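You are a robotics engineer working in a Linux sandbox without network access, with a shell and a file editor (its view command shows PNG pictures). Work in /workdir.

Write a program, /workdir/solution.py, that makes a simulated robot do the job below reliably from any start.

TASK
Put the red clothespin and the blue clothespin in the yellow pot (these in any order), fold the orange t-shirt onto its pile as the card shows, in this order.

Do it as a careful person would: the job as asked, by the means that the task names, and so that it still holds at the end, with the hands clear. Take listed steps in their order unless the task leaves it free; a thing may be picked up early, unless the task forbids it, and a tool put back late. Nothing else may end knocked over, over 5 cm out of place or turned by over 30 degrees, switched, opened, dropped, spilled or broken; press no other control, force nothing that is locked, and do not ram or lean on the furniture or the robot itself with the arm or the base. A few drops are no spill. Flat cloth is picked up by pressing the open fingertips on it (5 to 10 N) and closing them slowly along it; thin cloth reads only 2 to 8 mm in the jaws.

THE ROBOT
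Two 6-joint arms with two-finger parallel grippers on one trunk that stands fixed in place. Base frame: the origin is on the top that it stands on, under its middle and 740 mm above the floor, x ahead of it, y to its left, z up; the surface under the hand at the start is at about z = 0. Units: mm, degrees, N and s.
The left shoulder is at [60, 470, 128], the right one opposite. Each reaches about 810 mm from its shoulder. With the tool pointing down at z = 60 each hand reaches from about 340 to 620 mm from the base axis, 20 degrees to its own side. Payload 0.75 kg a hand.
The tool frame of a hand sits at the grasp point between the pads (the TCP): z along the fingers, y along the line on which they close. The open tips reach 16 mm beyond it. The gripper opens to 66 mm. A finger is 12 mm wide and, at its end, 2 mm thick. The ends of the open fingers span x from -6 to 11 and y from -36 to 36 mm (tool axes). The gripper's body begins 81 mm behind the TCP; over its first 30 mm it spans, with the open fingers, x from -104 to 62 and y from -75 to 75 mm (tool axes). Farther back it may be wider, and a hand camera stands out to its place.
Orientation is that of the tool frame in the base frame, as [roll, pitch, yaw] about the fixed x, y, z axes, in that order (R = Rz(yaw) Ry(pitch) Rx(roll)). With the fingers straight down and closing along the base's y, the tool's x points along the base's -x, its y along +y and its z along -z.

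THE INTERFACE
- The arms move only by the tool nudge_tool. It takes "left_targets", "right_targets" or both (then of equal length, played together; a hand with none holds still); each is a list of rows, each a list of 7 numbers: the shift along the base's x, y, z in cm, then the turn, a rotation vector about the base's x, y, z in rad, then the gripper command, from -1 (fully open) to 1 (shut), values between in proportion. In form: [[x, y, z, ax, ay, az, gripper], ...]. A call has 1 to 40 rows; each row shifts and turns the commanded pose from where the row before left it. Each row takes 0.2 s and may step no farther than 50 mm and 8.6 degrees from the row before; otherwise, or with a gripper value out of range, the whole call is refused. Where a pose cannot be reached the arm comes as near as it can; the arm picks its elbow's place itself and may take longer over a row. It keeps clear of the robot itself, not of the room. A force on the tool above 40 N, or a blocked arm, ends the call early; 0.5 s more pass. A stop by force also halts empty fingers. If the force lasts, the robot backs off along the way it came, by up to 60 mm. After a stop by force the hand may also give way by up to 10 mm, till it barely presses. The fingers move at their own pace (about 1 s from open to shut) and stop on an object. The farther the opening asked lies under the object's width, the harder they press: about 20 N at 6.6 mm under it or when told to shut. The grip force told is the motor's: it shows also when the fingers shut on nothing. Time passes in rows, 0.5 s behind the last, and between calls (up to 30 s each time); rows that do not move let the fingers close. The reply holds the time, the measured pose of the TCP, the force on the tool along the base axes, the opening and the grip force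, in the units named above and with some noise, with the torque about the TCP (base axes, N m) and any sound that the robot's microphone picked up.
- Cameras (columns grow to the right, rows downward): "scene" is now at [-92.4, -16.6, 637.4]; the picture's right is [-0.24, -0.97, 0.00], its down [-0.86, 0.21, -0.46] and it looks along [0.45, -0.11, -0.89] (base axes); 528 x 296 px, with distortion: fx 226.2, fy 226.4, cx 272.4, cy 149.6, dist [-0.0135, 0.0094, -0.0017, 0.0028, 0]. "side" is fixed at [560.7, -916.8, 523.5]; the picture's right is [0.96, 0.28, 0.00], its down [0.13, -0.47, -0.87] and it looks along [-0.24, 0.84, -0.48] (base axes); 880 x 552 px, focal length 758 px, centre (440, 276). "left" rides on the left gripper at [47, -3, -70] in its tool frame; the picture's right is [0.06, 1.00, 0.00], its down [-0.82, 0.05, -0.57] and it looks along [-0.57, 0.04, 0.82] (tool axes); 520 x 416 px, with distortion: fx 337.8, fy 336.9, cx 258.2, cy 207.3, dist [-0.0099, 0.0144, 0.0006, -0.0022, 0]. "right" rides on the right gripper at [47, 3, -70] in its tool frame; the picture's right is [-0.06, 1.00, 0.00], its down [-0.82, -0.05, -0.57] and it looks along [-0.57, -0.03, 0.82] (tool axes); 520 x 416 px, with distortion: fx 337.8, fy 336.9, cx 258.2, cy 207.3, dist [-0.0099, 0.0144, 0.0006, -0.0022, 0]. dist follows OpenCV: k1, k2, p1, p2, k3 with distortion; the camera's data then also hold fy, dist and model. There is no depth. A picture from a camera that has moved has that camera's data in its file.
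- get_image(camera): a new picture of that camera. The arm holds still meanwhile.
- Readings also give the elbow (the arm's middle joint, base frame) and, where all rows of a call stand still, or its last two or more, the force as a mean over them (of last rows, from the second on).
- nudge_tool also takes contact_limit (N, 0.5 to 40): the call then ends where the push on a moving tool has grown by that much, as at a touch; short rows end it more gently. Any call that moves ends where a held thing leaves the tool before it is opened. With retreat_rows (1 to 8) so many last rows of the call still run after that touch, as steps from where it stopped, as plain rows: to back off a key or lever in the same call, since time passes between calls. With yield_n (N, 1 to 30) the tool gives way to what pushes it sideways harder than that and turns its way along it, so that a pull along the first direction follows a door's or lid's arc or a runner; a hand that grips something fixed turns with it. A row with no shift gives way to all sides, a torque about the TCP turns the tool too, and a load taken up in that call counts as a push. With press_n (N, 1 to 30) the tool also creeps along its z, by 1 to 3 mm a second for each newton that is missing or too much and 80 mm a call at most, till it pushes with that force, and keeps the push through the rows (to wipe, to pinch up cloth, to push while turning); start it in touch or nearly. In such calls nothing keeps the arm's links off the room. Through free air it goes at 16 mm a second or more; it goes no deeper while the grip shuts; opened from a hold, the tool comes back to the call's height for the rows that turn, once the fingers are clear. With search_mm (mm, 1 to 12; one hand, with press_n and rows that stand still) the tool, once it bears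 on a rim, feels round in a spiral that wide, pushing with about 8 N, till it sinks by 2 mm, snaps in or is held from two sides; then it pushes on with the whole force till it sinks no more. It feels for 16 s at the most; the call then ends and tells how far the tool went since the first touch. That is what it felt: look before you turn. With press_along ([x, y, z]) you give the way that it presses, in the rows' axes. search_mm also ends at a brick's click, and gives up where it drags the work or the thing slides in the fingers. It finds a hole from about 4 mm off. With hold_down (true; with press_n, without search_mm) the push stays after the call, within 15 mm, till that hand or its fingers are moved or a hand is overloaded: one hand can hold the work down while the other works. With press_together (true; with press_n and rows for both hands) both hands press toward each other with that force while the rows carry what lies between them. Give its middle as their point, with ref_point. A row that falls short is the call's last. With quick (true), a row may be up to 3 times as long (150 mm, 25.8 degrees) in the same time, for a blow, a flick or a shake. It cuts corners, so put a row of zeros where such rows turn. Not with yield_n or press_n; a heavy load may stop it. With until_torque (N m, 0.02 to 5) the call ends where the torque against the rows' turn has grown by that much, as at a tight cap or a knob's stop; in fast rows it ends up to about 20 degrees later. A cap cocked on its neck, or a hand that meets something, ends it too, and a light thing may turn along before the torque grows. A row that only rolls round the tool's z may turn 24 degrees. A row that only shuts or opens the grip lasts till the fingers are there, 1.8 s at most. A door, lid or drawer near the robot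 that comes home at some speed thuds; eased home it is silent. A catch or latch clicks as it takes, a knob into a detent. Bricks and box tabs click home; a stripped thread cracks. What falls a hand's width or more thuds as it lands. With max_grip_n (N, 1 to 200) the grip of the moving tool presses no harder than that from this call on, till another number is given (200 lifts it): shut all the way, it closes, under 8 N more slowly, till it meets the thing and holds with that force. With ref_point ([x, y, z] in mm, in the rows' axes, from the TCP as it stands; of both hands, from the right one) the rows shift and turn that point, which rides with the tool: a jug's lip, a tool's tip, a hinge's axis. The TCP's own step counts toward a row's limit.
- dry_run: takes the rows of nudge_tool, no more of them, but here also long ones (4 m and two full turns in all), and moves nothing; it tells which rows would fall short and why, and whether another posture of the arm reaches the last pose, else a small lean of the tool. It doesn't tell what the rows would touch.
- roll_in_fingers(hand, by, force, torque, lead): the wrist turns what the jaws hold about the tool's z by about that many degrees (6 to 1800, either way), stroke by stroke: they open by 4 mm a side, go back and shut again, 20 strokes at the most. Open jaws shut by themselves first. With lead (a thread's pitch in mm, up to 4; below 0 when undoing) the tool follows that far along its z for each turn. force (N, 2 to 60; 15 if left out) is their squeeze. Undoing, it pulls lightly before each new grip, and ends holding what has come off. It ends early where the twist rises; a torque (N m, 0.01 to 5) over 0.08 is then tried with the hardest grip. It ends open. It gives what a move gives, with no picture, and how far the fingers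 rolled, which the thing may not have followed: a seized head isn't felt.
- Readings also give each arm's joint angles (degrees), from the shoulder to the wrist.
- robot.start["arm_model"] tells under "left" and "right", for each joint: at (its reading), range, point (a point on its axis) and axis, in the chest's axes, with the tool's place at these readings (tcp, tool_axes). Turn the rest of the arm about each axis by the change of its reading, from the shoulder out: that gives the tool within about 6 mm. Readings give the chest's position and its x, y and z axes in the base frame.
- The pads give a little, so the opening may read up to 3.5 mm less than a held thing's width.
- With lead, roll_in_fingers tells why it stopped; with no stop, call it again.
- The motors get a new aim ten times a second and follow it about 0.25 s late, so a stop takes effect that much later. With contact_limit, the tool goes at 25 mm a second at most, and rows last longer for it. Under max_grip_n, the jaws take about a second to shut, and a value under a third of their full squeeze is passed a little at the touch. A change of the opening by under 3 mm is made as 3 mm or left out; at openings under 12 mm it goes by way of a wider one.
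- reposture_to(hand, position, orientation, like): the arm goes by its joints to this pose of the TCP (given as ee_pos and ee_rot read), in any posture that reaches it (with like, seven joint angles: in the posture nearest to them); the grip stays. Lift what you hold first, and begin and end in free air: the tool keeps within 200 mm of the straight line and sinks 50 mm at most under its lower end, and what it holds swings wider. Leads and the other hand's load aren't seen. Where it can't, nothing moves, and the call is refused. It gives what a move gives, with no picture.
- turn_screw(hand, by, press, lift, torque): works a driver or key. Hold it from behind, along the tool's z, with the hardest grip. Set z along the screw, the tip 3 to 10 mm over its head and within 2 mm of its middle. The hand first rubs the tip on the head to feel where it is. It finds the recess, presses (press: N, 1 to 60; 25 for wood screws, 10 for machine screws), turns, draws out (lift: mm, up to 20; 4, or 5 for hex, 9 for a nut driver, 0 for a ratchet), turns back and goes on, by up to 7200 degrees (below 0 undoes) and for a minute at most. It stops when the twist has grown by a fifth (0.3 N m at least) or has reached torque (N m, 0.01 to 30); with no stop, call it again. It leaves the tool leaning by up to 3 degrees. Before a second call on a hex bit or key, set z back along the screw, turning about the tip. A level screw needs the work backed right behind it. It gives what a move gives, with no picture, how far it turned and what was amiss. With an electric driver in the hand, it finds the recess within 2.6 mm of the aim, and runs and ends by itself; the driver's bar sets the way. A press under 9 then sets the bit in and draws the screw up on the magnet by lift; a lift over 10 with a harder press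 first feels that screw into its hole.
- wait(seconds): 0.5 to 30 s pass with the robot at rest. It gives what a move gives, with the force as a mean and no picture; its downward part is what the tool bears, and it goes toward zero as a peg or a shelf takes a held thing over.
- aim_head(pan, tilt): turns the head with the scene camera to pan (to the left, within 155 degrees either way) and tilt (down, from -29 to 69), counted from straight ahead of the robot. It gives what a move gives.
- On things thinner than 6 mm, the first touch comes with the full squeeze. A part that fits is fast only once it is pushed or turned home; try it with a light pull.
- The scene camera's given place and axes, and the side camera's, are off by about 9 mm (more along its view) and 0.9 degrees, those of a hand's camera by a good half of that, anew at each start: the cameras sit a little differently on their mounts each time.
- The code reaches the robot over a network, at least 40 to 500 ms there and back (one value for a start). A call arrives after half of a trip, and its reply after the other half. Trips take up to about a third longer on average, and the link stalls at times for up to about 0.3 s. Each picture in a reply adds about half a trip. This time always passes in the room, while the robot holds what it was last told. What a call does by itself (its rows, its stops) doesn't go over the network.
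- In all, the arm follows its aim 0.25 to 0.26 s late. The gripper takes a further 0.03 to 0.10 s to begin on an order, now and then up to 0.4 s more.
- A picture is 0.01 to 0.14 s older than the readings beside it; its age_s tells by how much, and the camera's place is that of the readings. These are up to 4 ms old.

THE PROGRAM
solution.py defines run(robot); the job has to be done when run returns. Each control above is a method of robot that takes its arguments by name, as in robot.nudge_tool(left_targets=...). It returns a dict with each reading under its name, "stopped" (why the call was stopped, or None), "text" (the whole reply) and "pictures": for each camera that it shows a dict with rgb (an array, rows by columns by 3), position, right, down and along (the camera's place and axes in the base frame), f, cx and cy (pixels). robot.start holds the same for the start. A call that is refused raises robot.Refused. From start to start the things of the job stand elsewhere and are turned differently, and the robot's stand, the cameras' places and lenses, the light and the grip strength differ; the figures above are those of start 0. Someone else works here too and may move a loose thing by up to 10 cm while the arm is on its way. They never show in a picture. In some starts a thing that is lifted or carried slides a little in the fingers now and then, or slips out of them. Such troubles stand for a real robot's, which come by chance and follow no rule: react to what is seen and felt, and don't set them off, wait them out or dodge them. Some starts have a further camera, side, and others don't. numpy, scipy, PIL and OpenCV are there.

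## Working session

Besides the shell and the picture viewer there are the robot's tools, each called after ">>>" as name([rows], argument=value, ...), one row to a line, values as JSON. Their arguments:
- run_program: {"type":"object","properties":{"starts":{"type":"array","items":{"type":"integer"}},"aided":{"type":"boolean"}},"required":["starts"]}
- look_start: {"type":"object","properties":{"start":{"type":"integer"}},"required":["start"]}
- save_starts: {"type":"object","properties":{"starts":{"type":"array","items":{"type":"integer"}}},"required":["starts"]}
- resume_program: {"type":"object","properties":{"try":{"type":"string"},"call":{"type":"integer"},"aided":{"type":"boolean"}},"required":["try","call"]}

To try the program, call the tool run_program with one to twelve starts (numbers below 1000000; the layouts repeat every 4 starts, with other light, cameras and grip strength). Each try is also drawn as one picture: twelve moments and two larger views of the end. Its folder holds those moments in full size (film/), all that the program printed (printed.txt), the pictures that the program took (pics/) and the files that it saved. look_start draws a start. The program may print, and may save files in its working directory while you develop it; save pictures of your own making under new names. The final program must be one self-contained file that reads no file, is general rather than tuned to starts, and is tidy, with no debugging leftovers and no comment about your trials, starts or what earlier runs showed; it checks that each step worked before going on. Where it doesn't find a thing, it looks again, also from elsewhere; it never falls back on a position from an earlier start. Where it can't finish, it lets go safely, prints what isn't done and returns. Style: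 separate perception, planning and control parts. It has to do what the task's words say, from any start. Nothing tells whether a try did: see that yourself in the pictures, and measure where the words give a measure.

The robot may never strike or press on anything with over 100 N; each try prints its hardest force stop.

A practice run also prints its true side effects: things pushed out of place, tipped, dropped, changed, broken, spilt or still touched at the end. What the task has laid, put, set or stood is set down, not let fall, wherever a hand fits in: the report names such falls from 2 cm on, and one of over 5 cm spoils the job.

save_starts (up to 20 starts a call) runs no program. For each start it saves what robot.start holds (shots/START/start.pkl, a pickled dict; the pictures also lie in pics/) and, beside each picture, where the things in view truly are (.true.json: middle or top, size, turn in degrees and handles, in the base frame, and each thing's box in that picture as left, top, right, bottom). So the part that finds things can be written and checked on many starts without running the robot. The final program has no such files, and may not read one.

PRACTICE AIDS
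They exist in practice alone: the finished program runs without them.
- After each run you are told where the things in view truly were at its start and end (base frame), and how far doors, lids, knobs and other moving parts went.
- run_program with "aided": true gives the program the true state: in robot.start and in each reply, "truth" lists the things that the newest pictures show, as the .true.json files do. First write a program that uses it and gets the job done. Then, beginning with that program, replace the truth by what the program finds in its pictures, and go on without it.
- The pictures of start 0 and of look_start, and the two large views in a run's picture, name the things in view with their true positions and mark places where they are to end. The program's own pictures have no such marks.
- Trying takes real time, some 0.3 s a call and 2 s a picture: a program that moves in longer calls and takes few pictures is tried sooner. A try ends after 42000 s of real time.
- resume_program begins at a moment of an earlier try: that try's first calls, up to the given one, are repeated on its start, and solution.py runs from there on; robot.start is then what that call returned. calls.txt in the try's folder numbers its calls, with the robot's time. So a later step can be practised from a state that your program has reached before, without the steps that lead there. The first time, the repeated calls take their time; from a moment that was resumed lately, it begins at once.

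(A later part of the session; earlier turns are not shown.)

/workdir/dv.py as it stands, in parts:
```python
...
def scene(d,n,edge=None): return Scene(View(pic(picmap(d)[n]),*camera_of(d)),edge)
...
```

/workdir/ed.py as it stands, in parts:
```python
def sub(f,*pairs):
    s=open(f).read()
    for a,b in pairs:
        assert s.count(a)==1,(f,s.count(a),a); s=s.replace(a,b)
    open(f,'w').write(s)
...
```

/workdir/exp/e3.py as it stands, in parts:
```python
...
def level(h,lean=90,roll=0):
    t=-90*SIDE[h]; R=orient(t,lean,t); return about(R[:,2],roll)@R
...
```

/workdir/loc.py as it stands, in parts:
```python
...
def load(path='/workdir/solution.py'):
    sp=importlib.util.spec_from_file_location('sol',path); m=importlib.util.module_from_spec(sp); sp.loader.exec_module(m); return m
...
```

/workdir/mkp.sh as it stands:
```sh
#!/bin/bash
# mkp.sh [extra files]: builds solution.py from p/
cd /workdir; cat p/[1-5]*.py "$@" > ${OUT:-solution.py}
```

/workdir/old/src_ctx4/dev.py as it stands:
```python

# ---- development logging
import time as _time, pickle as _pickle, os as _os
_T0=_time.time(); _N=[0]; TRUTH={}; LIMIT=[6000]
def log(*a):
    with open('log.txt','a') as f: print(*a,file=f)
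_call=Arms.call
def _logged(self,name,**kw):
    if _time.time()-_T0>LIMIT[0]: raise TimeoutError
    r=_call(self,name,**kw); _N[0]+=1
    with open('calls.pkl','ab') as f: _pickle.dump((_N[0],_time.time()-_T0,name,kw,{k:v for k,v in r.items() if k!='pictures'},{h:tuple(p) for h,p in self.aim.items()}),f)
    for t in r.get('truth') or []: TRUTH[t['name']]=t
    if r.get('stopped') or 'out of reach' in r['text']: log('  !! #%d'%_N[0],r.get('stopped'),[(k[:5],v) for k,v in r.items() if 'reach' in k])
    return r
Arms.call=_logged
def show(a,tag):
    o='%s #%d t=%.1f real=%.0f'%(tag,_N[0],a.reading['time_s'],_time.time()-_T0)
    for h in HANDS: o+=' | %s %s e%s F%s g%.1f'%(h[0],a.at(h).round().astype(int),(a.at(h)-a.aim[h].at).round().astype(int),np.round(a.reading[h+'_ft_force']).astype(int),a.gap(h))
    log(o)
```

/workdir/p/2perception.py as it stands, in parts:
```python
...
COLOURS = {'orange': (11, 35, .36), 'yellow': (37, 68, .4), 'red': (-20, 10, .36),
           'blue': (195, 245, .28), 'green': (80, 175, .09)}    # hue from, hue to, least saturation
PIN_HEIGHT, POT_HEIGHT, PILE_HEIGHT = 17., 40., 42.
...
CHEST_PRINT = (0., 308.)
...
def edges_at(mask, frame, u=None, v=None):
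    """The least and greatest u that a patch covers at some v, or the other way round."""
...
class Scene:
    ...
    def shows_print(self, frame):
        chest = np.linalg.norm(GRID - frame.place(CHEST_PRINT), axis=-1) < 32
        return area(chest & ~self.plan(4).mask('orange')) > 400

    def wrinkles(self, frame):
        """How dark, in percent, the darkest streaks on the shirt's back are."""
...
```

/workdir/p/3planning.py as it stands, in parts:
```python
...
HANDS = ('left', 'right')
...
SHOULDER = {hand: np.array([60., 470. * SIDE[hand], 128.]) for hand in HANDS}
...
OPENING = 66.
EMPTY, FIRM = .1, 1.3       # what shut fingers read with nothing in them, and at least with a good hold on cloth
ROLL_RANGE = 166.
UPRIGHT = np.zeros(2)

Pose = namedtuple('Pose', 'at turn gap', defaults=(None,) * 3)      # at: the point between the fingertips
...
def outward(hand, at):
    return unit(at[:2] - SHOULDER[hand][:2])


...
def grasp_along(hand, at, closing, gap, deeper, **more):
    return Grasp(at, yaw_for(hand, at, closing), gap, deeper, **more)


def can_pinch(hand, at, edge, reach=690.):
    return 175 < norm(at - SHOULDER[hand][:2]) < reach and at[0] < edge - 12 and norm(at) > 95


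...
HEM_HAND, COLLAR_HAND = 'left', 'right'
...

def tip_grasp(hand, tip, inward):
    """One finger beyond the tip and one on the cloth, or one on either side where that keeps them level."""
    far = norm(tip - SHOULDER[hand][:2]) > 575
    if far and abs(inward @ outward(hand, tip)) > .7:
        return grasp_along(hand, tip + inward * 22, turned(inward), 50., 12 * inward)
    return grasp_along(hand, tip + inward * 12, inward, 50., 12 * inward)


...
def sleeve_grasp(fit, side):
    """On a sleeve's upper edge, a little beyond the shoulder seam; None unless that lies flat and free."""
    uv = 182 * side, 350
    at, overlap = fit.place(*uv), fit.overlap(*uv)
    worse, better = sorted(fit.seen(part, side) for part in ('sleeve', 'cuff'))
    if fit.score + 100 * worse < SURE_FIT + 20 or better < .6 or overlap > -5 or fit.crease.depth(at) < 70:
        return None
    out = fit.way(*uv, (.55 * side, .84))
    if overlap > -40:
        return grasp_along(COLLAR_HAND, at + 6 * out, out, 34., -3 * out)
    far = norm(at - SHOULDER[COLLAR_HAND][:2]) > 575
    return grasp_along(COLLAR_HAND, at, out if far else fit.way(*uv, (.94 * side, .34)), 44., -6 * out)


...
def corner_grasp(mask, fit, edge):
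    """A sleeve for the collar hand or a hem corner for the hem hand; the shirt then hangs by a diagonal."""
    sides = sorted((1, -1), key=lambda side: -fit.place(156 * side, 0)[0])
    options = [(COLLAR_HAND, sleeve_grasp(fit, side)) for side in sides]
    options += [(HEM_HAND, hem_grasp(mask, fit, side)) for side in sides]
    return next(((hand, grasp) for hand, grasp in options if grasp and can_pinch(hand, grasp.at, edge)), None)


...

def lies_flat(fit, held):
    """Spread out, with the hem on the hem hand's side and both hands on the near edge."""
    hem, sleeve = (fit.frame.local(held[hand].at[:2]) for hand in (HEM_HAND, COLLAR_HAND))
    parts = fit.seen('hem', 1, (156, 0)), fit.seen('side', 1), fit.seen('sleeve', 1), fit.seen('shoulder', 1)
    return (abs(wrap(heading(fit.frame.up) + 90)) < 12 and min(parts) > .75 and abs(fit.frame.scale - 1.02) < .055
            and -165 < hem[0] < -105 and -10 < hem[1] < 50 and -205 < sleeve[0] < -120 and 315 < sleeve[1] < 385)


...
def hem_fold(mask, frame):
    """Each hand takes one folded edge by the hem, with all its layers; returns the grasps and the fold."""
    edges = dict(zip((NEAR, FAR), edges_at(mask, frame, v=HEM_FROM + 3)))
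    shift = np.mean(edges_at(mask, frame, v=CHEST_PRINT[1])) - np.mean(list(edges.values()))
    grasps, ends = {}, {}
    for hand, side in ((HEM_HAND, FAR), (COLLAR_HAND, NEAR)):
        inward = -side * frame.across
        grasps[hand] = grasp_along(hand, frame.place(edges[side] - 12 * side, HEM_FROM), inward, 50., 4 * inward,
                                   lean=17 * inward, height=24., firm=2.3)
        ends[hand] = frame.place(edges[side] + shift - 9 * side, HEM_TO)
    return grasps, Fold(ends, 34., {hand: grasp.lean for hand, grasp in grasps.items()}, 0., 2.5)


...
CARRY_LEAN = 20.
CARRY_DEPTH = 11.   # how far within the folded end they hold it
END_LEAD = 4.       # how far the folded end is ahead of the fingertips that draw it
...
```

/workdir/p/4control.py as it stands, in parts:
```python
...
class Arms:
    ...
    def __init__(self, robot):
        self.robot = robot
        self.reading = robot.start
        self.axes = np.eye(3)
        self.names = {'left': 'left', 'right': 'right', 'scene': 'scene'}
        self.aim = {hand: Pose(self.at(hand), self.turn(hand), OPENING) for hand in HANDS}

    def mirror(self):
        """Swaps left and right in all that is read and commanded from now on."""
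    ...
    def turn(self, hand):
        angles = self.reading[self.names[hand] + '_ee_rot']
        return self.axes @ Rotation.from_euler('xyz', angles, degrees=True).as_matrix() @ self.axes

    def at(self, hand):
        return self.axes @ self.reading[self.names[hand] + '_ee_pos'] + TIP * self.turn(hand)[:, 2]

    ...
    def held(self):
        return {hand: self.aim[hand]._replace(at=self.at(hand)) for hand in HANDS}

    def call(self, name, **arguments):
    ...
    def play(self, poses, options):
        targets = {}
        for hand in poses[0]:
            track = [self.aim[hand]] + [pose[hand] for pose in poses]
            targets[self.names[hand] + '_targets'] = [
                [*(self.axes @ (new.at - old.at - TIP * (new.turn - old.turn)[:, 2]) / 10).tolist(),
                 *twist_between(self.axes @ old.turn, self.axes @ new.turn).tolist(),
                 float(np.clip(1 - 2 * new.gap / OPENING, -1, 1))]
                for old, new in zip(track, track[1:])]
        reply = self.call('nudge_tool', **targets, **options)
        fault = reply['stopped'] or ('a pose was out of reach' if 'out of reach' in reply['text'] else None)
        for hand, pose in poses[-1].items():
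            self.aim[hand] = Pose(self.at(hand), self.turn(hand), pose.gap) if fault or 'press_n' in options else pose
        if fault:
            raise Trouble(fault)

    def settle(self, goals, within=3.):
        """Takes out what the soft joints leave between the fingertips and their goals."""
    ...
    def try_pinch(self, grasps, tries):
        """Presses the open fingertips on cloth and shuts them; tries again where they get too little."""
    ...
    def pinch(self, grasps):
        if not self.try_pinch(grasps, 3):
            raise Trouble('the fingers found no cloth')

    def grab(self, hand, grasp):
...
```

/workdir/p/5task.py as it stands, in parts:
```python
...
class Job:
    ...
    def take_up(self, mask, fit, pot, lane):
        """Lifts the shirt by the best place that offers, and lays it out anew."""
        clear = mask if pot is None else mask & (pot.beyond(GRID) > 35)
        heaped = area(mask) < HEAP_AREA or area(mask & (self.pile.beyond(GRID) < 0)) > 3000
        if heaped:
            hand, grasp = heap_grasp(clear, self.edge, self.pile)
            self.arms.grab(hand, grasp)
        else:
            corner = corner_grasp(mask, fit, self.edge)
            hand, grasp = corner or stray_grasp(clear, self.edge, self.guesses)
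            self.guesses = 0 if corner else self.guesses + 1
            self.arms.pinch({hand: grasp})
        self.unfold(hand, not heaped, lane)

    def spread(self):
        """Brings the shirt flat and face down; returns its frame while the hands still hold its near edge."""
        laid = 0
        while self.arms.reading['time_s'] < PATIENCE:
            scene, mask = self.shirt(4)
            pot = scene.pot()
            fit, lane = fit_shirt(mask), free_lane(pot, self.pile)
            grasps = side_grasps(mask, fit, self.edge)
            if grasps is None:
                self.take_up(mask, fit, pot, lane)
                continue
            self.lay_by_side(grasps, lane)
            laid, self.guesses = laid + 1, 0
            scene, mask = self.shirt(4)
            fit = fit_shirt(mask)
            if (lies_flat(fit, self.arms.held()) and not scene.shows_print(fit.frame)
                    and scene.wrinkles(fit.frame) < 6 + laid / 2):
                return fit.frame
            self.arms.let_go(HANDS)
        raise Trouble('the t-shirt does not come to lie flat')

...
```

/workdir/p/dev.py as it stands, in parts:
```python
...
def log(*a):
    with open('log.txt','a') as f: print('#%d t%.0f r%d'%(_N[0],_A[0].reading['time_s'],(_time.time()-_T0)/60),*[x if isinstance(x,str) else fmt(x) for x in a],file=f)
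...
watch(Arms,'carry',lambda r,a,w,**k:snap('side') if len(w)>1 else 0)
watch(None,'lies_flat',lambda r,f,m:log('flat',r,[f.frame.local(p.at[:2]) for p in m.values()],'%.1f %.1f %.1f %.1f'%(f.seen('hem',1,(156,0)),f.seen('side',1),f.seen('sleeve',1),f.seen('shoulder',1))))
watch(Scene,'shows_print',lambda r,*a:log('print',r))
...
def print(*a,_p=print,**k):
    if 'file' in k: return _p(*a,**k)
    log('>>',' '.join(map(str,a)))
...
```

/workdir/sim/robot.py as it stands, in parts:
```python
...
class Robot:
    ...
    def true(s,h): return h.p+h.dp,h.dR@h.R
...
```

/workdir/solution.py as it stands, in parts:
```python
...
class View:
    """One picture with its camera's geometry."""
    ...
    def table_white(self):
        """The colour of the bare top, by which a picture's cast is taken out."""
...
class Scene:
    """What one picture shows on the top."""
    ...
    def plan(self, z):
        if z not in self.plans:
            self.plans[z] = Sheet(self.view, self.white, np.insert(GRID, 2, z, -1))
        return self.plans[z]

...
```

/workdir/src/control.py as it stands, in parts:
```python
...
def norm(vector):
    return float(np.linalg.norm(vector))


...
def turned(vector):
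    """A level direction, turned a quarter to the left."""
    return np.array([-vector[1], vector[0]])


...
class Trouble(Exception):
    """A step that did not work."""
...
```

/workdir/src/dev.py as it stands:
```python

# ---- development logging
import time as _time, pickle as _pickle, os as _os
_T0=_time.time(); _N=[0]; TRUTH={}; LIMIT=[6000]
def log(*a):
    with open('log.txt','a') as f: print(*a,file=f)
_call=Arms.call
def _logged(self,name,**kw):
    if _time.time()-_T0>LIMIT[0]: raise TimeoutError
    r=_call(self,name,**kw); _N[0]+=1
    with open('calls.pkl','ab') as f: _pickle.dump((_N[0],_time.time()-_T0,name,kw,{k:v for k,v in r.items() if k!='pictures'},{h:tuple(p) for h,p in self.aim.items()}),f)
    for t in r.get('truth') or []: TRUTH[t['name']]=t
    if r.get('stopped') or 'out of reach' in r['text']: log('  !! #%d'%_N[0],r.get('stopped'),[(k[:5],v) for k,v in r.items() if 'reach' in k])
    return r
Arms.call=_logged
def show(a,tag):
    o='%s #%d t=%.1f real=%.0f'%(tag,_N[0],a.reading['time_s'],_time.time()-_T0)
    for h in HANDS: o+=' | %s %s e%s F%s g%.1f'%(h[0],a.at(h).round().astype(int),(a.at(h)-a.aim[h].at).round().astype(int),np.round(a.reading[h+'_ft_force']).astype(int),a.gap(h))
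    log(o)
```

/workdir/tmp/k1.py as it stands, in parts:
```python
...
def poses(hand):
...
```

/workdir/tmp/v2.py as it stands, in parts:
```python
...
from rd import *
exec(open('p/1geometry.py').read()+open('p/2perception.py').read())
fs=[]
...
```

```bash
cd /workdir && python3 - <<'E'
from ed import *
P='p/3planning.py'; T='p/5task.py'; C='p/4control.py'; V='p/2perception.py'; D='p/dev.py'
sub(V,("'blue': (195, 245, .28)","'blue': (176, 245, .25)"))
sub(P,("    shift = np.mean(edges_at(mask, frame, v=CHEST_PRINT[1])) - np.mean(list(edges.values()))\n",
       "    shift = -np.mean(list(edges.values()))\n"),
 ("CARRY_DEPTH = 11. ","CARRY_DEPTH = 14. "),
 ('''def tip_grasp(hand, tip, inward):
    """One finger beyond the tip and one on the cloth, or one on either side where that keeps them level."""
    far = norm(tip - SHOULDER[hand][:2]) > 575
    if far and abs(inward @ outward(hand, tip)) > .7:
''','''def tip_grasp(hand, tip, inward):
    """One finger beyond the tip and one on the cloth, or one on either side where that keeps them level."""
    if tilts(hand, tip, inward):
'''),
 ('''def can_pinch(''','''def tilts(hand, at, closing):
    """Whether a long reach would lean the hand so that only one of its open fingertips gets down."""
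    return norm(at - SHOULDER[hand][:2]) > LONG_REACH and abs(closing @ outward(hand, at)) > .7


def can_pinch('''),
 ("ROLL_RANGE = 166.\n","ROLL_RANGE = 166.\nLONG_REACH = 575.   # beyond it a hand cannot point straight down at the top\n"),
 ('''    if overlap > -40:
        return grasp_along(COLLAR_HAND, at + 6 * out, out, 34., -3 * out)
    far = norm(at - SHOULDER[COLLAR_HAND][:2]) > 575
''','''    if tilts(COLLAR_HAND, at, out):
        return grasp_along(COLLAR_HAND, at - 4 * out, turned(outward(COLLAR_HAND, at)), 40., -6 * out)
    if overlap > -40:
        return grasp_along(COLLAR_HAND, at + 6 * out, out, 34., -3 * out)
    far = norm(at - SHOULDER[COLLAR_HAND][:2]) > LONG_REACH
'''),
 ('''def lies_flat(fit, held):
    """Spread out, with the hem on the hem hand's side and both hands on the near edge."""''','''def lies_flat(fit, held, leeway):
    """Spread out, with the hem on the hem hand's side and both hands on the near edge."""'''),
 ('''            and -165 < hem[0] < -105 and -10 < hem[1] < 50 and -205 < sleeve[0] < -120 and 315 < sleeve[1] < 385)''',
  '''            and all(np.abs(hem - (-135, 20)) < 30 + leeway) and all(np.abs(sleeve - (-163, 350)) < 36 + leeway))'''))
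sub(C,('''        reply = self.call('nudge_tool', **targets, **options)
''','''        try:
            reply = self.call('nudge_tool', **targets, **options)
        except Trouble:
            reply = self.call('wait', seconds=.5)       # a call that is broken off may have been played all the same
            if any(norm(self.at(hand) - pose.at) > max(norm(self.at(hand) - self.aim[hand].at), 25)
                   for hand, pose in poses[-1].items()):
                raise
'''),
('''        if not self.try_pinch(grasps, 3):
            raise Trouble('the fingers found no cloth')
''','''        self.misses = 0 if self.try_pinch(grasps, 3) else self.misses + 1
        if self.misses:
            raise Trouble('the fingers found no cloth')
'''),
("        self.aim = {hand: Pose(self.at(hand), self.turn(hand), OPENING) for hand in HANDS}\n",
 "        self.aim = {hand: Pose(self.at(hand), self.turn(hand), OPENING) for hand in HANDS}\n        self.misses = 0     # pinches in a row that came up empty\n"))
sub(T,("            corner = corner_grasp(mask, fit, self.edge)\n","            corner = None if self.arms.misses else corner_grasp(mask, fit, self.edge)\n"),
("            if grasps is None:\n                self.take_up","            if grasps is None or self.arms.misses > 1:\n                self.take_up"),
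("        laid = 0\n","        laid, wrinkles = 0, 7.5     # the longer it takes, the less is asked\n"),
('''            if (lies_flat(fit, self.arms.held()) and not scene.shows_print(fit.frame)
                    and scene.wrinkles(fit.frame) < 6 + laid / 2):
                return fit.frame
''','''            if lies_flat(fit, self.arms.held(), min(2 * laid, 16)) and not scene.shows_print(fit.frame):
                if scene.wrinkles(fit.frame) < wrinkles:
                    return fit.frame
                wrinkles += 4
'''))
sub(D,("lambda r,f,m:log('flat'","lambda r,f,m,l:log('flat'"))
E
sed -n '/def try_pinch/,/def grab/p' p/4control.py | tail -8
```

```text
        return False

    def pinch(self, grasps):
        self.misses = 0 if self.try_pinch(grasps, 3) else self.misses + 1
        if self.misses:
            raise Trouble('the fingers found no cloth')

    def grab(self, hand, grasp):
```

>>> save_starts(starts=[5000,5001,5002,5003,5004,5005,5006,5007,5008,5009,5010,5011,5012,5013,5014,5015,5016,5017,5018,5019])

```text
shots/5000: start.pkl, pics/000_scene.true.json, pics/000_right.true.json, pics/000_left.true.json, pics/000_side.true.json
shots/5001: start.pkl, pics/000_scene.true.json, pics/000_right.true.json, pics/000_left.true.json, pics/000_side.true.json
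shots/5002: start.pkl, pics/000_scene.true.json, pics/000_right.true.json, pics/000_left.true.json, pics/000_side.true.json
shots/5003: start.pkl, pics/000_scene.true.json, pics/000_right.true.json, pics/000_left.true.json, pics/000_side.true.json
shots/5004: start.pkl, pics/000_scene.true.json, pics/000_right.true.json, pics/000_left.true.json, pics/000_side.true.json
shots/5005: start.pkl, pics/000_scene.true.json, pics/000_right.true.json, pics/000_left.true.json, pics/000_side.true.json
shots/5006: start.pkl, pics/000_scene.true.json, pics/000_right.true.json, pics/000_left.true.json, pics/000_side.true.json
shots/5007: start.pkl, pics/000_scene.true.json, pics/000_right.true.json, pics/000_left.true.json, pics/000_side.true.json
shots/5008: start.pkl, pics/000_scene.true.json, pics/000_right.true.json, pics/000_left.true.json, pics/000_side.true.json
shots/5009: start.pkl, pics/000_scene.true.json, pics/000_right.true.json, pics/000_left.true.json, pics/000_side.true.json
shots/5010: start.pkl, pics/000_scene.true.json, pics/000_right.true.json, pics/000_left.true.json, pics/000_side.true.json
shots/5011: start.pkl, pics/000_scene.true.json, pics/000_right.true.json, pics/000_left.true.json, pics/000_side.true.json
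shots/5012: start.pkl, pics/000_scene.true.json, pics/000_right.true.json, pics/000_left.true.json, pics/000_side.true.json
shots/5013: start.pkl, pics/000_scene.true.json, pics/000_right.true.json, pics/000_left.true.json, pics/000_side.true.json
shots/5014: start.pkl, pics/000_scene.true.json, pics/000_right.true.json, pics/000_left.true.json, pics/000_side.true.json
shots/5015: start.pkl, pics/000_scene.true.json, pics/000_right.true.json, pics/000_left.true.json, pics/000_side.true.json
shots/5016: start.pkl, pics/000_scene.true.json, pics/000_right.true.json, pics/000_left.true.json, pics/000_side.true.json
shots/5017: start.pkl, pics/000_scene.true.json, pics/000_right.true.json, pics/000_left.true.json, pics/000_side.true.json
shots/5018: start.pkl, pics/000_scene.true.json, pics/000_right.true.json, pics/000_left.true.json, pics/000_side.true.json
shots/5019: start.pkl, pics/000_scene.true.json, pics/000_right.true.json, pics/000_left.true.json, pics/000_side.true.json
```

```bash
cd /workdir && ./mkp.sh p/dev.py && cat > tmp/c1.py <<'E'
import pickle,glob,numpy as np,cv2,loc,json
m=loc.load('/workdir/solution.py')
R=[]
for d in sorted(glob.glob('shots/*'),key=lambda s:int(s[6:])):
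    s=pickle.load(open(d+'/start.pkl','rb')); p=s['pictures']['scene']; v=m.View(p); w=v.table_white()
    T=json.load(open(d+'/pics/000_scene.true.json')); T=T if isinstance(T,list) else T.get('things',T)
    sc=m.Scene(v); o=[]
    for name,z,r,lo,hi in (('orange t-shirt',45,55,-20,70),('pot',20,45,20,90),('folded green t-shirt',42,65,50,220)):
        t=[t for t in T if t['name']==name]
        if not t: o.append('-'.ljust(26)); continue
        c=np.array(t[0].get('centre') or t[0]['middle'])[:2]; near=np.linalg.norm(m.GRID-c,axis=-1)<r; pl=sc.plan(z)
        k=near&(pl.hue>lo)&(pl.hue<hi)&(pl.value>.2)&(pl.saturation>(.03 if 'green' in name else .25))
        o.append(('h%.0f-%.0f s%.2f-%.2f'%(*np.percentile(pl.hue[k],(5,95)),*np.percentile(pl.saturation[k],(5,95))) if k.sum()>20 else '?').ljust(26))
    R.append((w.max(),d[6:].ljust(5),np.round(w).astype(int),*o))
R.sort(key=lambda r:r[0])
for r in R[:4]+R[-9:]: print(*r[1:])
E
./py tmp/c1.py
```

```text
0     [168 169 166] h20-24 s0.62-0.78          h43-46 s0.73-0.86          -                         
8     [179 175 162] h20-25 s0.59-0.72          h44-46 s0.75-0.83          h117-126 s0.14-0.17       
5011  [182 181 172] h21-25 s0.58-0.69          h44-46 s0.75-0.82          h113-125 s0.15-0.19       
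18    [191 192 177] h21-25 s0.63-0.71          h44-47 s0.74-0.82          h118-127 s0.14-0.17       
5010  [221 224 221] h21-25 s0.61-0.77          h45-49 s0.66-0.78          -                         
5003  [226 222 206] h23-28 s0.57-0.67          h44-55 s0.59-0.84          h115-123 s0.14-0.19       
1     [228 228 226] h21-27 s0.60-0.70          h43-51 s0.67-0.80          h121-125 s0.14-0.16       
12    [228 220 208] h21-26 s0.61-0.75          h44-54 s0.62-0.85          -                         
5008  [221 229 222] h21-28 s0.57-0.69          h44-54 s0.63-0.81          h121-125 s0.14-0.16       
13    [234 234 229] h21-25 s0.56-0.68          h44-49 s0.69-0.78          h120-126 s0.12-0.16       
9     [230 237 236] h21-26 s0.52-0.67          h45-49 s0.65-0.78          h119-125 s0.14-0.16       
11    [212 233 239] h21-25 s0.60-0.67          h43-49 s0.71-0.79          h119-127 s0.14-0.18       
14    [245 244 229] h22-33 s0.50-0.69          h46-59 s0.59-0.77          h118-126 s0.14-0.16       
```

```bash
cd /workdir; ls; wc -l p/*.py; cat mkp.sh
```

```text
__pycache__
cal.py
dv.py
ed.py
exp
fits.py
l2.sh
lab.py
lg.py
loc
loc.py
mk.sh
mkp.sh
mont.py
old
onp.py
p
pics
pin.py
py
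rd.py
runs
sds.py
sdz.py
seq.py
sheet.py
shots
shw.py
sim
solution.py
src
start0
ten.py
tmp
  109 p/1geometry.py
  434 p/2perception.py
  452 p/3planning.py
  231 p/4control.py
  367 p/5task.py
   93 p/dev.py
 1686 total
#!/bin/bash
# mkp.sh [extra files]: builds solution.py from p/
cd /workdir; cat p/[1-5]*.py "$@" > ${OUT:-solution.py}
```

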